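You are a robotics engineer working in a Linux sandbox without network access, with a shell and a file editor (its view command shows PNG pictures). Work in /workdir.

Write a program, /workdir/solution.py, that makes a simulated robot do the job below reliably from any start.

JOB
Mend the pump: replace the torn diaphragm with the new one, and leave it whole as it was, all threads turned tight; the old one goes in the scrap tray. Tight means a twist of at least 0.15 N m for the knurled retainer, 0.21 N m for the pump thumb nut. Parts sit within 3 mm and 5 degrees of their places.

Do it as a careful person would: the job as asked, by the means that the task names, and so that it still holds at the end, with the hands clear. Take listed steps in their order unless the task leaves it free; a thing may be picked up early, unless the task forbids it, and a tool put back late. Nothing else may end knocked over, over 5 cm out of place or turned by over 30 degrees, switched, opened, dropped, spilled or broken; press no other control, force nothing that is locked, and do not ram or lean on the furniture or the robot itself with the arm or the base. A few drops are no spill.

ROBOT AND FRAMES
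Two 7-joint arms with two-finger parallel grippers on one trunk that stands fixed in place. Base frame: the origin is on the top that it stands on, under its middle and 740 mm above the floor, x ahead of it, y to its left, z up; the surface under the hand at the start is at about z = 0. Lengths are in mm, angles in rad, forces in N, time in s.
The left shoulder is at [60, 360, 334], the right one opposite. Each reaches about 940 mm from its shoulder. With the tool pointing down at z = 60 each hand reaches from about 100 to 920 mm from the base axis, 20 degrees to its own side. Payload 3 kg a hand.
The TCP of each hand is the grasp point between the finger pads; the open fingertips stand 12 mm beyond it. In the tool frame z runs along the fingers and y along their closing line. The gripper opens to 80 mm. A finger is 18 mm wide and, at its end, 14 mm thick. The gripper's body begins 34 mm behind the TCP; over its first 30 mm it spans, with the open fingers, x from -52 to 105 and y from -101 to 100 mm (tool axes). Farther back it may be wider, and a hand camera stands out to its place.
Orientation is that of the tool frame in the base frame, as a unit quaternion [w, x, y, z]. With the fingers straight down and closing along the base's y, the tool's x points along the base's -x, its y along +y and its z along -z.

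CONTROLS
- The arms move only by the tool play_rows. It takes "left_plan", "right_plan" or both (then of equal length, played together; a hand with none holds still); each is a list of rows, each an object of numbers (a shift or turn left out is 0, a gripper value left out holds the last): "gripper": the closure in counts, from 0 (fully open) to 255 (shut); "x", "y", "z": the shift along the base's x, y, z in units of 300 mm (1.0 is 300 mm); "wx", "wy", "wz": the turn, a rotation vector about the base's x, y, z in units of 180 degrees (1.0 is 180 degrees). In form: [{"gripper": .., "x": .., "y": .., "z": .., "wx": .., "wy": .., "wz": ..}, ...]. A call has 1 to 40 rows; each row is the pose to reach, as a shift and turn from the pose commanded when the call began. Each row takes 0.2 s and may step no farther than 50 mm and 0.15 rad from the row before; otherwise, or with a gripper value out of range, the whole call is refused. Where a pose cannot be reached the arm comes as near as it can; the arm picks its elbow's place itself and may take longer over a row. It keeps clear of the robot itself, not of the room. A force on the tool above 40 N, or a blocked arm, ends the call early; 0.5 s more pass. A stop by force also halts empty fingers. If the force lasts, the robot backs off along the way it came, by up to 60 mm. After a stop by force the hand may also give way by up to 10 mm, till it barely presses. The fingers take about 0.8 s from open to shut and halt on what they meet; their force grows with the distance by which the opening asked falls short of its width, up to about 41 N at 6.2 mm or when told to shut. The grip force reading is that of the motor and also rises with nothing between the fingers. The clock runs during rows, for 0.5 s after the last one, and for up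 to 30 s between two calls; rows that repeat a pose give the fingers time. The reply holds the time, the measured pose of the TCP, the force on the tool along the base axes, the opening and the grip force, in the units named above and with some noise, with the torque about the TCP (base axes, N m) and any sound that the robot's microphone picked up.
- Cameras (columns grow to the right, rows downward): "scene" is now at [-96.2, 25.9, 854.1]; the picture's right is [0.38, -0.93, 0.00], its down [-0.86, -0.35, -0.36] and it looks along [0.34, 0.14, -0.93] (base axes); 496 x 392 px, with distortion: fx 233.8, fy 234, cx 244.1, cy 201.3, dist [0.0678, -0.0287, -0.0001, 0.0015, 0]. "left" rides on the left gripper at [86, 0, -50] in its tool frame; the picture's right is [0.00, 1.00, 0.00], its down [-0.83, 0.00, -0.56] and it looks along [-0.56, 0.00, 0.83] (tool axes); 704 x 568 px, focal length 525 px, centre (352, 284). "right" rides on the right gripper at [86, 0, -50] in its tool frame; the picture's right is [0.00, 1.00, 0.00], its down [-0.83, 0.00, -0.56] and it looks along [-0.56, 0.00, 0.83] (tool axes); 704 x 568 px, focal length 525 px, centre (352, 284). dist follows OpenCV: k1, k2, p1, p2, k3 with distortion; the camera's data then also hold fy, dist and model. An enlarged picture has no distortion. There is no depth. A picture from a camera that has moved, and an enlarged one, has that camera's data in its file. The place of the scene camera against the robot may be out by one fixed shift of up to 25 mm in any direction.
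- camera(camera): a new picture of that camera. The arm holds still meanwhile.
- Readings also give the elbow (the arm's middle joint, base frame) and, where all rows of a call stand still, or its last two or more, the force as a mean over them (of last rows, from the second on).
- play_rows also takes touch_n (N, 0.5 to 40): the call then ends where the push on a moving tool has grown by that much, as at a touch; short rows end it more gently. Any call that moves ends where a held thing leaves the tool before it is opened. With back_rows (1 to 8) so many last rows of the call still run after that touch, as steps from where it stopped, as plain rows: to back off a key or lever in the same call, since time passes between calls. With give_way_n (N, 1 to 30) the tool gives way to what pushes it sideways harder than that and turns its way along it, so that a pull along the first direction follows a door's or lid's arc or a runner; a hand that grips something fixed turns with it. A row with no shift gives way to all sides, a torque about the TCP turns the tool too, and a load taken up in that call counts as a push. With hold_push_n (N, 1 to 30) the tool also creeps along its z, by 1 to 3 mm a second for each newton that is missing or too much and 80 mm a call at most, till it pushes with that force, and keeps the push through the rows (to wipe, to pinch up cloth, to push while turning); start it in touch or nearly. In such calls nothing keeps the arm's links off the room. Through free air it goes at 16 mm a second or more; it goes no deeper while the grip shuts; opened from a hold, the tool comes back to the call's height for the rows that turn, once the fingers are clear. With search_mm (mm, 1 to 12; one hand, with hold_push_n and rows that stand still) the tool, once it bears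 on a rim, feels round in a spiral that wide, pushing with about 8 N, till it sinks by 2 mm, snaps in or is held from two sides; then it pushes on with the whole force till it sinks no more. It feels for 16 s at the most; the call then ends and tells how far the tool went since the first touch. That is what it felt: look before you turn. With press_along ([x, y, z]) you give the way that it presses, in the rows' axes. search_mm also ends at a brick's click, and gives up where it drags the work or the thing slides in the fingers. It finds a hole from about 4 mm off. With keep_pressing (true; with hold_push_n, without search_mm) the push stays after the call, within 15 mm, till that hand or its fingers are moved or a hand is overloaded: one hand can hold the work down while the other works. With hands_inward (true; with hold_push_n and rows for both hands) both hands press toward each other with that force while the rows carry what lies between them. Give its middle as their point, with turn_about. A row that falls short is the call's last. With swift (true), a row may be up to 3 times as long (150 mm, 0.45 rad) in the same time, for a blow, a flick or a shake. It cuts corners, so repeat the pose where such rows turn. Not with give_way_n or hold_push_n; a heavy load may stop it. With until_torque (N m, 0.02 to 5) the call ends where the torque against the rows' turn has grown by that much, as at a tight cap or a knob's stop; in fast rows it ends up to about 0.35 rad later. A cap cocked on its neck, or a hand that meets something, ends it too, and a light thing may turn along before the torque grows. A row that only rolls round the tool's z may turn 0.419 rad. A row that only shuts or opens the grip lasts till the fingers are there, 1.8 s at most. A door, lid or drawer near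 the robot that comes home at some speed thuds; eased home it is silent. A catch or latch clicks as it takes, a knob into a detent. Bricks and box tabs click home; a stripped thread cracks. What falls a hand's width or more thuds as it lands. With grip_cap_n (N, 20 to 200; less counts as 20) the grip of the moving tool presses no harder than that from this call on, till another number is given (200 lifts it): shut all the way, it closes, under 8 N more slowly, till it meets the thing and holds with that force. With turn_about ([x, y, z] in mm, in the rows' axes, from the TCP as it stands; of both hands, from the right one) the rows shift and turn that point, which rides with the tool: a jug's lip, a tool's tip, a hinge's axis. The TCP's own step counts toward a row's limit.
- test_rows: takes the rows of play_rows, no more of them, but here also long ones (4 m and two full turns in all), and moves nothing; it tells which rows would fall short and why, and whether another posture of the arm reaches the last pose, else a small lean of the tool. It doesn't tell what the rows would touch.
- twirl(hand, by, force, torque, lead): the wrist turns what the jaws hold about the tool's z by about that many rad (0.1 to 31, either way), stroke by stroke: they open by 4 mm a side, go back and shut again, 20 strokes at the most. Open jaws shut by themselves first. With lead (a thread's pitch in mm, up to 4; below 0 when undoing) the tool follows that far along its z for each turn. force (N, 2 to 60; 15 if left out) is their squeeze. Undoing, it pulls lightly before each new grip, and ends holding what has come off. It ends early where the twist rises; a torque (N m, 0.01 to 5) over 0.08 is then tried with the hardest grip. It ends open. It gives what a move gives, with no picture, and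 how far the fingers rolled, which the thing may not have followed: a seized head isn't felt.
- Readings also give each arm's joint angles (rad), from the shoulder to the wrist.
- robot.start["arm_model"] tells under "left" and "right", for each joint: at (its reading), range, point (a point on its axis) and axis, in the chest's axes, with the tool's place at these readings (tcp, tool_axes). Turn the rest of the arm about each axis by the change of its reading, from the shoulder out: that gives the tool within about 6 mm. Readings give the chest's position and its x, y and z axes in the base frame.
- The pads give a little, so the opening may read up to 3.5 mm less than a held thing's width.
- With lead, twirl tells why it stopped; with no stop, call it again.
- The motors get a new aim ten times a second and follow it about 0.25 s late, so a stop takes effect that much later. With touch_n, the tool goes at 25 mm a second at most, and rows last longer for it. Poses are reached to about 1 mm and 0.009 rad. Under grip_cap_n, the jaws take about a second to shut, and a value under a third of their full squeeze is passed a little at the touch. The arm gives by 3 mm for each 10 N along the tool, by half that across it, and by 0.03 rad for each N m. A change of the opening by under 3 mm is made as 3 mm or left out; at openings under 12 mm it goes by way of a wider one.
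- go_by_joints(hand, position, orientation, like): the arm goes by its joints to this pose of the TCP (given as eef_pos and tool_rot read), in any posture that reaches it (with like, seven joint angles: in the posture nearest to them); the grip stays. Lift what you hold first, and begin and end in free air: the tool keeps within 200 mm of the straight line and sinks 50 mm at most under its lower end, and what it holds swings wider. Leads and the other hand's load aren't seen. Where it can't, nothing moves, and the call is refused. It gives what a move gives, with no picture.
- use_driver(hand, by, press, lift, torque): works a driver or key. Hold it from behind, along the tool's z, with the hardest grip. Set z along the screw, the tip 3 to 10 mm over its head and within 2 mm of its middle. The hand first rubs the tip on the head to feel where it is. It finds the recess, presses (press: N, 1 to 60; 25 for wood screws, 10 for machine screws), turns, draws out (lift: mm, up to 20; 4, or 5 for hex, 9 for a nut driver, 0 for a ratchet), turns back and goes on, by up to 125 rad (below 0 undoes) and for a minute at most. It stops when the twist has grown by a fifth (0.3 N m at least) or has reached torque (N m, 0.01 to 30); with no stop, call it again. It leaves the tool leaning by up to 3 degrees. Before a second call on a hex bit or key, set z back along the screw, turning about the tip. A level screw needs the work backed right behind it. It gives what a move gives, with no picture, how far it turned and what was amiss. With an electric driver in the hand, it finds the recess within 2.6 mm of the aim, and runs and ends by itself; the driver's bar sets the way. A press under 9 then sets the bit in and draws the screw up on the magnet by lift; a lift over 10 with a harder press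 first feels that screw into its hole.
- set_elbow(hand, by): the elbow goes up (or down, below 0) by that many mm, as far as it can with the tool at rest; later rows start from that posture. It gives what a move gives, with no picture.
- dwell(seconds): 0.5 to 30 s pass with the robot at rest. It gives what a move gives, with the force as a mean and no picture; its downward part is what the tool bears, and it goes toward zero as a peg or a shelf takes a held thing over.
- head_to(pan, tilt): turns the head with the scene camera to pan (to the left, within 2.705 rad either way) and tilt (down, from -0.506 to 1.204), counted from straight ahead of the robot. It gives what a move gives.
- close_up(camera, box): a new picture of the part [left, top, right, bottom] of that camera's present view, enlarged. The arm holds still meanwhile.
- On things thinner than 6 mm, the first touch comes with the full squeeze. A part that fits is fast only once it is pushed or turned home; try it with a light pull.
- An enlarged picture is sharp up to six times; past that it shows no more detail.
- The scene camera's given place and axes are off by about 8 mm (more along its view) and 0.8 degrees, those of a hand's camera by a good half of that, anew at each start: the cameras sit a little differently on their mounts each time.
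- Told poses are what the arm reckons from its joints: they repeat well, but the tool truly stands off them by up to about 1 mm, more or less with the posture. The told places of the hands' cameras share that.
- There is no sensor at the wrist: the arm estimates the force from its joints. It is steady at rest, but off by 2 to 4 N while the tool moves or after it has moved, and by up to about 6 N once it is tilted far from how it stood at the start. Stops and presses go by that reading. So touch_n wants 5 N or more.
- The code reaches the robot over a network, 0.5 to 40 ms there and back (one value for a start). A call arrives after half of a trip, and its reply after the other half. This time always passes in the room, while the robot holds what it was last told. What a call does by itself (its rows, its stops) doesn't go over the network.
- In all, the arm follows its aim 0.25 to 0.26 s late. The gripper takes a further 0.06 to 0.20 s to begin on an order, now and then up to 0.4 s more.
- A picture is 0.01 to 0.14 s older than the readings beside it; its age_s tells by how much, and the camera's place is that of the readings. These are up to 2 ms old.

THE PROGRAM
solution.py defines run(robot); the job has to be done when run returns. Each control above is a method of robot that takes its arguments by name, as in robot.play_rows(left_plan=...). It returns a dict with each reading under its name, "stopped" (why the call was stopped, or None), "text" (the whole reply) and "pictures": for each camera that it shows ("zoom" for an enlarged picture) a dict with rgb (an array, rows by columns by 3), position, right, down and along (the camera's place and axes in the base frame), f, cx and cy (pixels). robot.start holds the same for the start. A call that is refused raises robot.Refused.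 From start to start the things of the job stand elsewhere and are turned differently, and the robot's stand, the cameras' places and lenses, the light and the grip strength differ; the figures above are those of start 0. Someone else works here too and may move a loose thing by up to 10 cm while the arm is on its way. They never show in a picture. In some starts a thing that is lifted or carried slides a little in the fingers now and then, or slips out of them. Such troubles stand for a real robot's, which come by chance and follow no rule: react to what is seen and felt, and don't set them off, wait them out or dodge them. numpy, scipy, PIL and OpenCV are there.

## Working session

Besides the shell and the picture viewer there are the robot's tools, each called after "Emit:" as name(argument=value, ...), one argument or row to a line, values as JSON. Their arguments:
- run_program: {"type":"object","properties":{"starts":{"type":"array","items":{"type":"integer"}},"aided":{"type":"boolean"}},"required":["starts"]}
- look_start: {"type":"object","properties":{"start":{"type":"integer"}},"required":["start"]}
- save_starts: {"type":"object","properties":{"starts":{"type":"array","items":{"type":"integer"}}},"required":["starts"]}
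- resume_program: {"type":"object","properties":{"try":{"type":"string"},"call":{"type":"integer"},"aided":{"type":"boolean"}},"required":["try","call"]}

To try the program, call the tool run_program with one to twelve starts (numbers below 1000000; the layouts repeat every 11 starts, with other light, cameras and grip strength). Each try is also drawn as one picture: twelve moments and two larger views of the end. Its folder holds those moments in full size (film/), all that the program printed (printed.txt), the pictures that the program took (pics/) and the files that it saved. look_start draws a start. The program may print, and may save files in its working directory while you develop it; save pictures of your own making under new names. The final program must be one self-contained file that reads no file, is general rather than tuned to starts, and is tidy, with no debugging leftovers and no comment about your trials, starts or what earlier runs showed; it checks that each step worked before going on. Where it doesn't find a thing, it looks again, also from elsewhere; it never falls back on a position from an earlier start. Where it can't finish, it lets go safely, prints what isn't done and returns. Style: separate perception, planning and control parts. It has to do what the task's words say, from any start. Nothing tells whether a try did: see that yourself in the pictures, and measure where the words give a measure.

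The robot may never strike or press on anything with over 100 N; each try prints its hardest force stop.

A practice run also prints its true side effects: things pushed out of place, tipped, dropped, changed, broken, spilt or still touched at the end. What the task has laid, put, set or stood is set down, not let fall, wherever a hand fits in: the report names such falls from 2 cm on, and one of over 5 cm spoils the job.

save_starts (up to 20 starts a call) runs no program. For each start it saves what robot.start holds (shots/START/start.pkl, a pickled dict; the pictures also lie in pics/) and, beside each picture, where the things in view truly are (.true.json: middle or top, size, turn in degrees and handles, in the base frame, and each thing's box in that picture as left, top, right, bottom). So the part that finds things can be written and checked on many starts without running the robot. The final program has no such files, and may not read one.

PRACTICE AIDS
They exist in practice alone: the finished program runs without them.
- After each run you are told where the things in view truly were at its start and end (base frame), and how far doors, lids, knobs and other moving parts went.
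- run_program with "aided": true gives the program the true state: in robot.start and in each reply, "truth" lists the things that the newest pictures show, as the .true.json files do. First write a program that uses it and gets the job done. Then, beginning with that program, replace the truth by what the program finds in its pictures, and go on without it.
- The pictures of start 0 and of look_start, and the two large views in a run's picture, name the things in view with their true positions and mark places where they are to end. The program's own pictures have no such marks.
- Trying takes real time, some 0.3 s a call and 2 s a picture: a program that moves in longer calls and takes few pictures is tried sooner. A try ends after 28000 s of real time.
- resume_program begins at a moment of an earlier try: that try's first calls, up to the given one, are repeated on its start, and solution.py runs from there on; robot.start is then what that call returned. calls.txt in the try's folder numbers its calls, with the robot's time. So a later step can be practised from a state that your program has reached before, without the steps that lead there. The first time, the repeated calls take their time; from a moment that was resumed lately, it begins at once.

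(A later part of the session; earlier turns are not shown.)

View /tmp/a.png

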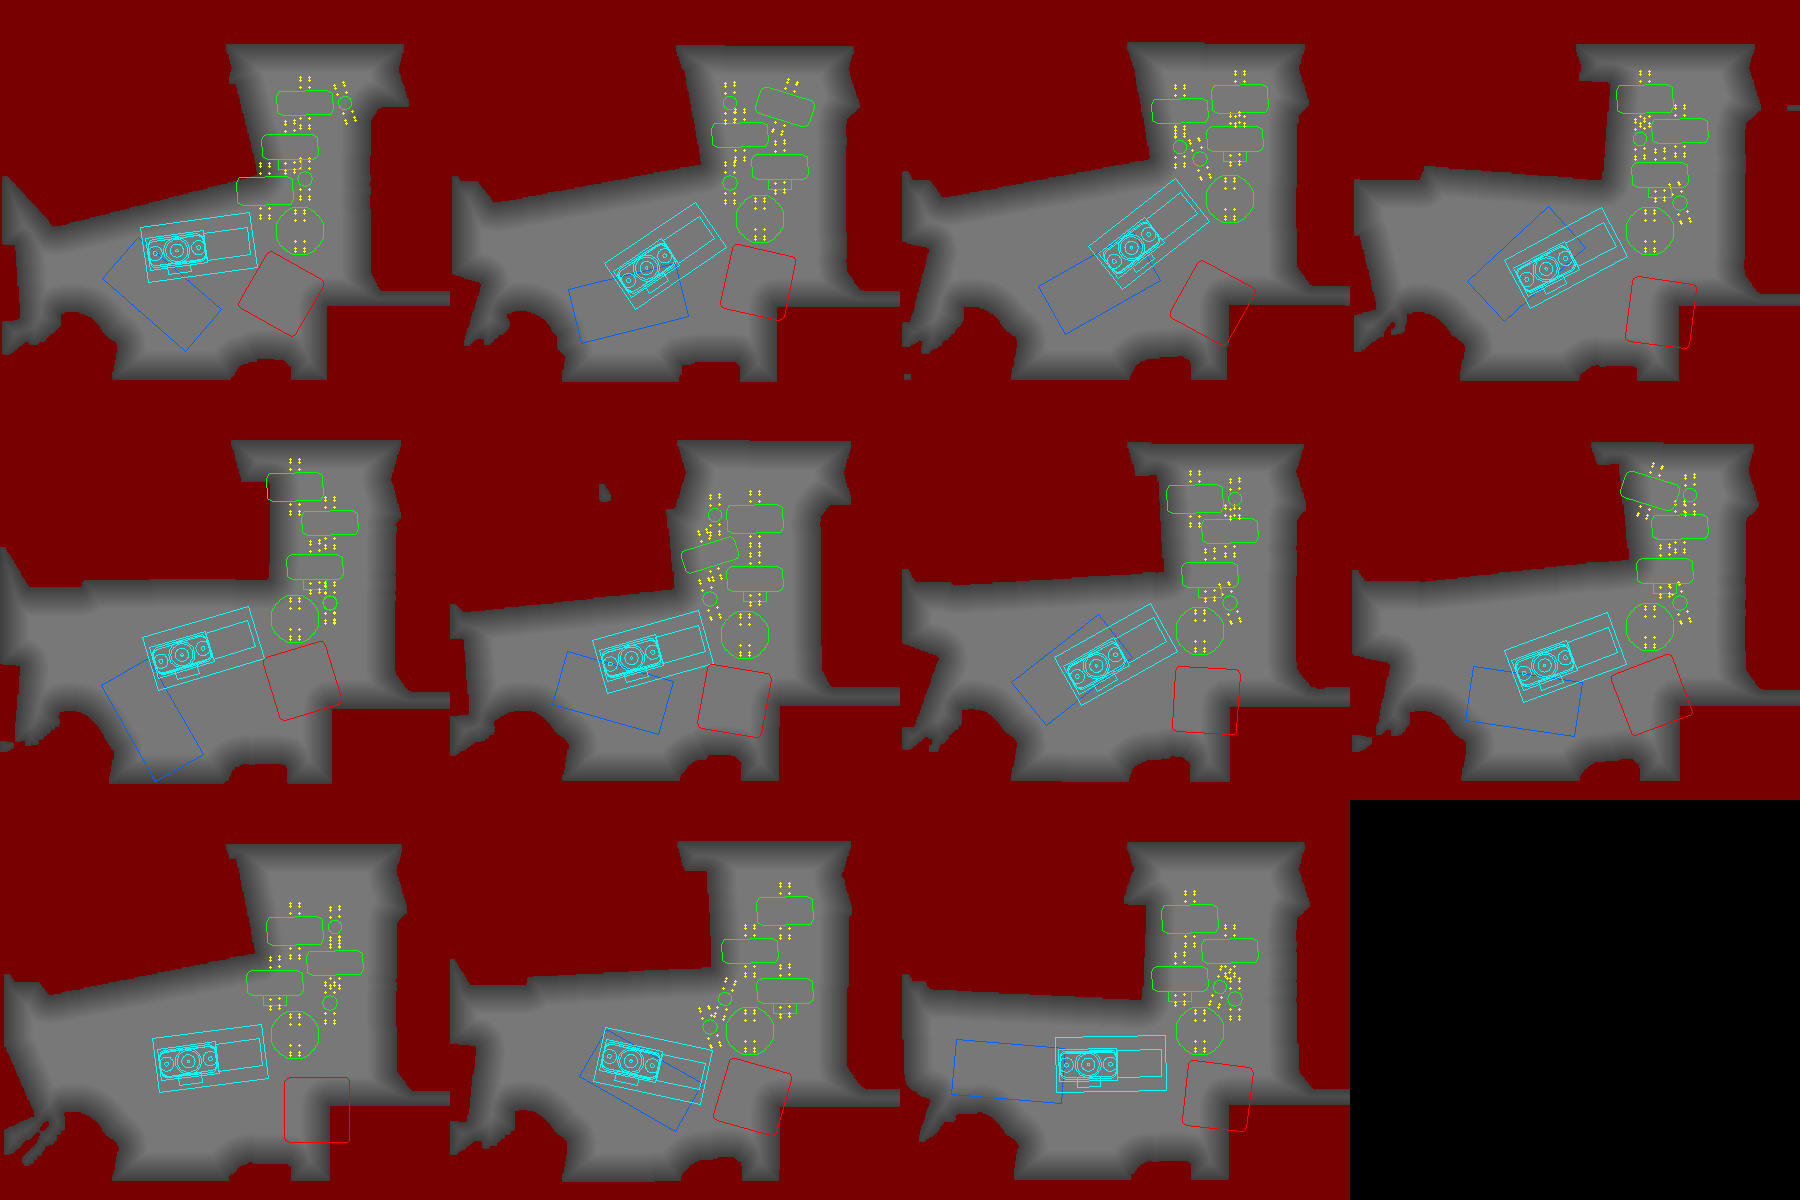

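```bash
cd /workdir && tail -n 60 runs/015_start8/solution.py; cut -c1-260 runs/015_start8/log.txt | head -120
```

```text
    if 'commanded pose is now' in a.r['text'] or 'out of reach' in a.r['text']: sync(a,a.r)
    else: a.p=a.p+Z*way[-1][0]; a.R=RZ(way[-1][1])@a.R
    brief(a.r); return a.r
def undo(a,stroke,pitch,wopen,wshut,pull_from):
    n=int(np.ceil(stroke/0.41)); rise=pitch*stroke/2/np.pi; total=0; pulled=0
    for k in range(40):
        way=[]; z=0;y=0
        if k:
            z=-pulled
            if pulled: way.append((z,0,None))
            way.append((z,0,wopen))
            way+=[(z,-stroke*i/n,None) for i in range(1,n+1)]; y=-stroke
            way.append((z,y,None))
        way.append((z,y,wshut))
        way+=[(z+rise*i/n,y+stroke*i/n,None) for i in range(1,n+1)]
        total+=stroke; pulled=3.0 if total>pull_from else 0
        if pulled: way.append((z+rise+pulled,y+stroke,None))
        r=play(a,way)
        lag=a.p[2]-r['right_eef_pos'][2]
        print('turns %.2f lag %.2f'%(total/2/np.pi,lag))
        if r['stopped']: return False
        if pulled and lag<1.5: return True
def views(a,c,yaw,name,z):
    a.move(c+Z*(z+85),down(yaw)); truth(snap(a.robot,'right',name+'_h'),'nut','plate','gask','head','diaph','retain')
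    p,R=look_pose(c+Z*z,190,yaw,0.595); a.move(p,R); snap(a.robot,'right',name+'_t',[146,118,558,450])
    a.move(c+Z*(z+85),down(yaw))
def park(a,spot,z,yaw,w):
    a.move([*a.p[:2],200],step=15); brief(a.r)
    a.move([*spot,200],down(yaw)); a.move([*spot,z+15]); a.move([*spot,z],step=4); brief(a.r); grip(a,w); a.move([*spot,z+80])
    snap(a.robot,'right','park%d_%d'%tuple(spot)); a.move([*spot,230])
import time
def run(robot):
    t0=time.time()
    r=robot.dwell(seconds=0.5); robot.start=r
    a=Arm(robot,'right')
    c=np.array([229.4,123.2,0]); th=np.radians(-83)
    u=np.array([np.cos(th),np.sin(th),0]); yaw=th+np.pi
    brief(r)
    a.move([229.0,123.6,113],down(yaw+0.75),step=4); brief(a.r)
    for z in (110,108,106.5,105,103.5):
        a.move([229.0,123.6,z],step=2); brief(a.r)
    truth(snap(robot,'right','on0'),'retain')
    st=1.5; n=4; drop=0.8*st/6.283
    for k in range(3):
        if k: play(a,[(0,0,35)]+[(0,st*i/n,None) for i in range(1,n+1)]+[(0,st,None),(0,st,19)])
        play(a,[(-drop*i/n,-st*i/n,None) for i in range(1,n+1)],until_torque=0.3)
        truth(snap(robot,'right','on%d'%(k+1)),'retain')
        play(a,[(4.5,0,None)]); play(a,[(-4.5,0,None)])
    for k in range(30):
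        play(a,[(0,0,35)]+[(0,st*i/n,None) for i in range(1,n+1)]+[(0,st,None),(0,st,19)])
        r=play(a,[(-drop*i/n,-st*i/n,None) for i in range(1,n+1)],until_torque=0.3)
        if r['stopped']: break
    print(r['text'].split('\n')[-3:])
    truth(snap(robot,'right','on_end'),'retain')
    still(a)
    for k in range(8):
        play(a,[(0,-0.03,None)]); 
    still(a); grip(a,35); still(a)
    truth(snap(robot,'right','on_end2'),'retain')
    print('time',time.time()-t0)
  t 402.2 [229.8, 123.5, 118.8] yaw 97.5 F [-1.1, 0.7, -1.5] T [-0.17, 0.07, -0.02] open 26.0 38.4 None []
move right [229.  123.6 113. ] -> [229.3 123.8 112.5] None [-1.185, -0.367, 2.457, 2.34, 0.442, 0.553, -1.513]
  t 404.0 [229.3, 123.8, 112.5] yaw 139.7 F [-2.2, 0.6, -0.9] T [-0.11, -0.18, 0.12] open 26.0 38.5 None []
move right [229.  123.6 110. ] -> [229.4 123.9 109.4] None [-1.189, -0.375, 2.463, 2.339, 0.452, 0.55, -1.518]
  t 404.9 [229.4, 123.9, 109.4] yaw 139.5 F [-2.2, 1.1, -0.7] T [-0.27, -0.12, 0.18] open 26.0 38.5 None []
move right [229.  123.6 108. ] -> [229.2 123.9 107.8] None [-1.192, -0.379, 2.466, 2.339, 0.457, 0.546, -1.522]
  t 405.7 [229.2, 123.9, 107.8] yaw 139.5 F [-2.0, 1.3, -1.0] T [-0.23, -0.24, 0.18] open 26.0 38.5 None []
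move right [229.  123.6 106.5] -> [228.8 123.7 105.7] None [-1.194, -0.384, 2.471, 2.339, 0.464, 0.543, -1.525]
  t 406.4 [228.8, 123.7, 105.7] yaw 139.5 F [-3.2, 1.3, -0.8] T [-0.31, -0.31, 0.05] open 26.0 38.6 None []
move right [229.  123.6 105. ] -> [228.8 123.7 105.7] None [-1.194, -0.384, 2.471, 2.339, 0.464, 0.543, -1.527]
  t 407.2 [228.8, 123.7, 105.7] yaw 139.5 F [-3.3, 0.0, 2.7] T [-0.34, -0.33, 0.05] open 26.0 38.6 None []
move right [229.  123.6 103.5] -> [228.8 123.7 105.7] None [-1.194, -0.386, 2.471, 2.339, 0.466, 0.543, -1.527]
  t 407.9 [228.8, 123.7, 105.7] yaw 139.5 F [-3.6, -1.0, 5.4] T [-0.36, -0.32, 0.05] open 26.0 38.1 None []
   TRUTH knurled retainer [230.0, 123.0, 94.0] [27.0, 27.0, 13.0] 5.0 0 [88.0, 101.0]
  t 409.3 [229.3, 123.7, 105.3] yaw 53.9 F [-2.3, -1.7, 5.2] T [-0.38, -0.06, 0.24] open 26.0 38.1 None []
   TRUTH knurled retainer [230.0, 123.0, 94.0] [27.0, 27.0, 13.0] -80.0 0 [88.0, 101.0]
  t 410.1 [229.3, 123.7, 105.4] yaw 53.9 F [-0.7, 2.0, -6.0] T [-0.32, -0.07, 0.23] open 26.0 38.1 None []
  t 410.9 [229.3, 123.7, 105.3] yaw 53.9 F [-2.4, -2.2, 4.9] T [-0.39, -0.06, 0.24] open 26.0 38.4 None []
  t 414.2 [228.8, 123.7, 102.9] yaw 139.8 F [-0.1, 0.9, 0.4] T [0.0, 0.14, 0.03] open 26.0 38.4 None []
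  t 415.6 [229.6, 124.0, 102.7] yaw 53.9 F [-0.3, 2.2, -1.3] T [-0.38, -0.1, 0.18] open 26.0 38.7 None []
   TRUTH knurled retainer [230.0, 123.0, 94.0] [27.0, 27.0, 13.0] -166.0 0 [87.0, 100.0]
  t 416.4 [229.4, 123.9, 102.7] yaw 54.0 F [1.5, 8.4, -17.7] T [-0.34, -0.04, 0.25] open 26.0 38.5 None []
  t 417.1 [229.3, 123.9, 102.7] yaw 54.1 F [-0.3, 2.2, -1.3] T [-0.48, -0.05, 0.24] open 26.0 38.3 None []
  t 420.5 [228.4, 123.7, 103.1] yaw 140.0 F [-0.1, 0.9, -0.7] T [-0.27, 0.15, 0.12] open 26.0 38.4 None []
  t 421.8 [228.9, 123.8, 102.8] yaw 53.7 F [-1.2, 0.1, 1.1] T [-0.1, -0.19, -0.06] open 26.0 39.0 None []
   TRUTH knurled retainer [230.0, 123.0, 94.0] [27.0, 27.0, 13.0] 108.0 0 [87.0, 100.0]
  t 422.6 [228.9, 123.8, 102.8] yaw 53.9 F [0.2, 3.8, -10.2] T [-0.06, -0.2, -0.08] open 26.0 38.4 None []
  t 423.4 [228.9, 123.8, 102.8] yaw 53.9 F [-1.8, -0.3, 1.0] T [-0.12, -0.18, -0.09] open 26.0 38.2 None []
  t 426.7 [228.4, 123.7, 102.2] yaw 139.6 F [-1.2, 0.2, -0.4] T [-0.16, -0.03, 0.0] open 25.7 38.1 None []
  t 429.2 [229.0, 123.7, 101.9] yaw 53.9 F [-1.2, 1.1, -1.2] T [-0.16, -0.28, 0.09] open 25.7 38.5 None []
  t 433.3 [228.7, 123.6, 103.1] yaw 140.0 F [-1.1, 0.3, -0.3] T [-0.1, -0.07, 0.06] open 25.5 30.5 None []
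  t 434.6 [228.9, 123.5, 102.7] yaw 53.6 F [0.6, 2.2, -1.4] T [-0.28, 0.06, 0.09] open 25.5 30.9 None []
  t 437.2 [228.7, 123.3, 102.1] yaw 139.8 F [-1.0, 0.2, 0.3] T [-0.3, -0.07, 0.01] open 25.7 38.3 None []
  t 438.5 [228.4, 123.3, 101.8] yaw 53.4 F [-1.1, -3.8, 0.8] T [0.02, 0.23, 0.16] open 25.7 38.3 None []
  t 442.0 [228.8, 123.3, 101.8] yaw 139.9 F [-2.4, 1.6, -2.0] T [-0.39, -0.16, 0.12] open 25.7 38.4 None []
  t 443.4 [228.4, 123.3, 101.2] yaw 53.5 F [-0.8, -2.0, -1.2] T [-0.09, -0.05, -0.05] open 25.7 38.4 None []
  t 446.4 [228.5, 123.6, 101.5] yaw 139.9 F [-0.1, 1.2, 0.5] T [-0.16, -0.04, 0.17] open 25.5 31.4 None []
  t 447.7 [228.6, 123.6, 101.2] yaw 53.6 F [0.5, 1.3, -0.5] T [-0.27, 0.11, 0.1] open 25.5 30.3 None []
  t 451.0 [228.3, 123.7, 101.3] yaw 140.0 F [-1.0, -0.1, -1.5] T [-0.16, -0.2, 0.15] open 25.7 38.5 None []
  t 452.4 [228.7, 123.8, 101.0] yaw 53.7 F [-0.5, 0.2, 0.3] T [-0.16, -0.19, 0.07] open 25.7 38.4 None []
  t 455.7 [228.4, 123.8, 101.1] yaw 139.7 F [-3.5, 1.4, -2.1] T [-0.21, -0.12, 0.07] open 25.7 38.4 None []
  t 457.0 [228.7, 123.8, 100.8] yaw 53.6 F [-0.9, 1.7, -1.4] T [-0.44, -0.03, 0.04] open 25.7 38.2 None []
  t 459.8 [228.5, 123.7, 100.9] yaw 139.7 F [0.3, -0.7, 0.4] T [-0.15, 0.09, 0.04] open 26.0 39.2 None []
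  t 461.1 [228.8, 123.3, 100.7] yaw 53.6 F [-0.8, -0.6, -1.3] T [-0.13, -0.23, -0.02] open 26.0 38.6 None []
  t 464.6 [228.6, 123.4, 101.3] yaw 139.7 F [-1.1, 0.2, 0.0] T [-0.19, -0.25, 0.16] open 26.0 38.2 None []
  t 465.9 [228.7, 123.4, 100.9] yaw 53.7 F [-1.4, 0.7, -0.2] T [-0.18, -0.01, 0.01] open 26.0 38.5 None []
  t 469.0 [229.0, 123.1, 100.8] yaw 139.8 F [-0.5, 0.3, 0.0] T [-0.37, 0.15, 0.22] open 26.0 38.8 None []
  t 470.3 [228.4, 123.1, 100.6] yaw 53.5 F [-3.3, -1.4, 0.1] T [-0.28, -0.01, 0.16] open 26.0 38.1 None []
  t 473.1 [228.9, 123.3, 100.7] yaw 139.8 F [-1.3, 2.4, -1.0] T [-0.35, -0.01, 0.03] open 26.0 38.1 None []
  t 474.8 [228.5, 123.2, 100.3] yaw 53.4 F [-2.2, -1.3, -0.7] T [-0.38, -0.1, -0.01] open 26.0 37.8 None []
  t 478.0 [229.2, 122.9, 100.8] yaw 139.7 F [-0.8, 3.2, 1.4] T [-0.64, 0.0, 0.12] open 26.0 38.5 None []
  t 479.4 [228.6, 123.0, 100.1] yaw 53.5 F [-2.2, -3.2, 1.0] T [0.05, -0.13, 0.2] open 26.0 38.6 None []
  t 482.1 [228.8, 123.5, 100.2] yaw 139.9 F [-1.6, 2.1, 1.6] T [-0.39, 0.06, 0.06] open 25.7 38.6 None []
  t 483.7 [228.9, 123.5, 99.8] yaw 53.7 F [-0.1, 0.7, 0.3] T [-0.05, -0.03, -0.03] open 25.7 38.4 None []
  t 486.8 [229.1, 123.3, 99.8] yaw 140.0 F [-1.7, -0.3, 1.1] T [0.01, -0.19, 0.07] open 25.7 38.9 None []
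  t 488.2 [228.6, 123.0, 99.5] yaw 53.6 F [-2.4, -2.3, -1.0] T [-0.03, 0.25, 0.02] open 25.7 38.5 None []
  t 491.6 [228.8, 123.3, 99.5] yaw 139.8 F [-0.9, -1.7, 1.4] T [-0.08, -0.12, 0.1] open 25.5 37.8 None []
  t 492.9 [228.7, 123.3, 99.2] yaw 53.7 F [-2.0, 1.1, -0.9] T [-0.18, -0.35, 0.03] open 25.5 38.5 None []
  t 496.6 [228.7, 123.4, 99.3] yaw 139.8 F [-0.6, 0.8, 0.0] T [-0.24, 0.01, -0.01] open 25.7 38.5 None []
  t 498.3 [228.8, 123.3, 99.0] yaw 53.7 F [-1.4, -0.1, -0.9] T [0.04, 0.01, -0.04] open 25.7 38.8 None []
  t 501.7 [229.0, 123.0, 99.3] yaw 139.9 F [-2.3, -4.0, 0.6] T [-0.23, 0.16, 0.14] open 25.5 38.4 None []
  t 503.1 [228.4, 122.9, 99.0] yaw 53.6 F [-1.5, -4.2, 0.7] T [-0.13, 0.03, 0.14] open 25.5 37.8 None []
  t 506.4 [228.8, 123.1, 99.1] yaw 140.0 F [0.4, -0.5, -0.7] T [0.02, 0.13, 0.1] open 25.7 38.4 None []
  t 507.7 [228.5, 123.1, 99.0] yaw 53.6 F [-2.0, -1.5, -0.4] T [-0.28, -0.05, -0.01] open 25.7 38.5 None []
  t 511.2 [228.5, 123.3, 99.3] yaw 139.9 F [-0.6, 0.2, -1.3] T [-0.04, -0.1, 0.26] open 25.7 38.0 None []
  t 512.5 [228.4, 123.2, 98.9] yaw 53.5 F [-7.0, -4.4, 1.6] T [0.01, -0.19, -0.01] open 25.7 37.9 None []
  t 516.2 [228.8, 123.1, 98.6] yaw 139.7 F [-2.6, -2.9, 1.2] T [-0.13, 0.02, 0.08] open 26.0 37.9 None []
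  t 517.5 [228.3, 123.0, 98.0] yaw 53.7 F [-2.3, -2.7, -0.8] T [-0.18, 0.26, 0.13] open 26.0 38.6 None []
  t 520.8 [228.9, 123.1, 98.3] yaw 139.8 F [-2.5, -3.0, 1.0] T [-0.08, -0.04, 0.01] open 26.0 37.9 None []
  t 522.6 [228.1, 122.5, 98.0] yaw 53.8 F [-4.0, -2.7, 1.5] T [-0.16, 0.1, 0.08] open 26.0 38.8 None []
  t 525.7 [228.9, 123.1, 98.1] yaw 139.7 F [-0.2, -0.7, 0.0] T [-0.32, 0.14, -0.04] open 26.0 38.3 None []
  t 527.5 [228.0, 122.9, 97.7] yaw 54.3 F [-1.7, -3.5, 1.1] T [-0.17, -0.06, 0.06] open 26.0 38.8 None []
  t 531.2 [228.3, 123.2, 98.1] yaw 139.8 F [-2.7, -3.5, 1.9] T [-0.01, -0.03, 0.06] open 26.0 38.5 None []
  t 532.3 [228.5, 123.4, 98.3] yaw 108.1 F [-2.0, -2.8, 3.2] T [-0.01, -0.07, 0.29] open 25.7 37.0 stopped in row 3 (right hand): the torque grew by the amount asked; the commanded pose is now the measured one []
['chest axes: [[1.0, 0.0, 0.0], [0.0, 1.0, 0.0], [0.0, 0.0, 1.0]]', 'stops so far: 1, the hardest at 40 N', 'stopped in row 3 (right hand): the torque grew by the amount asked; the commanded pose is now the measured one']
   TRUTH knurled retainer [229.0, 123.0, 88.0] [27.0, 27.0, 13.0] -13.0 0 [82.0, 95.0]
  t 533.4 [228.5, 123.4, 98.3] yaw 108.2 F [-1.0, -2.4, 2.5] T [0.03, 0.02, 0.29] open 25.7 36.7 None []
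   mean [-0.15, -0.56, 0.79]
  t 534.1 [228.5, 123.5, 98.3] yaw 107.2 F [-0.8, -1.8, 1.5] T [0.09, -0.17, 0.55] open 25.7 37.7 None []
  t 534.9 [228.4, 123.6, 98.2] yaw 105.6 F [0.4, 0.0, -0.5] T [-0.08, 0.14, 0.61] open 25.7 36.2 None []
  t 535.6 [228.4, 123.8, 98.2] yaw 103.4 F [-0.5, -0.1, 0.5] T [-0.08, -0.26, 0.24] open 25.5 36.5 None []
  t 536.4 [228.5, 123.5, 98.2] yaw 101.9 F [3.6, 4.6, -0.4] T [-0.14, 0.31, 0.17] open 25.5 36.4 None []
  t 537.1 [228.5, 123.3, 98.2] yaw 99.9 F [-0.3, -0.4, -0.8] T [-0.03, 0.06, 0.18] open 25.7 37.2 None []
  t 537.9 [228.5, 123.2, 98.2] yaw 98.4 F [-1.1, 0.2, -1.0] T [-0.06, -0.08, 0.23] open 25.7 37.1 None []
  t 538.6 [228.6, 123.2, 98.2] yaw 96.7 F [-1.2, -0.4, 0.2] T [-0.04, -0.42, 0.13] open 25.5 36.6 None []
  t 539.4 [228.5, 123.3, 98.2] yaw 94.8 F [0.9, 0.6, 0.1] T [-0.24, 0.11, 0.14] open 25.5 36.7 None []
  t 540.4 [228.5, 123.2, 98.2] yaw 94.5 F [-0.9, 0.8, 0.4] T [-0.21, 0.15, 0.02] open 25.5 36.1 None []
   mean [0.14, 0.83, 0.67]
  t 541.4 [228.5, 123.2, 98.1] yaw 94.5 F [-0.6, 0.6, 0.0] T [-0.21, -0.04, -0.06] open 35.6 0.1 None []
  t 542.4 [228.5, 123.2, 98.1] yaw 94.5 F [-0.6, 0.6, 0.1] T [-0.2, -0.05, -0.06] open 35.6 0.0 None []
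   mean [-0.66, 0.61, 0.02]
   TRUTH knurled retainer [229.0, 123.0, 88.0] [27.0, 27.0, 13.0] -13.0 0 [82.0, 95.0]
time 232.73464512825012
```

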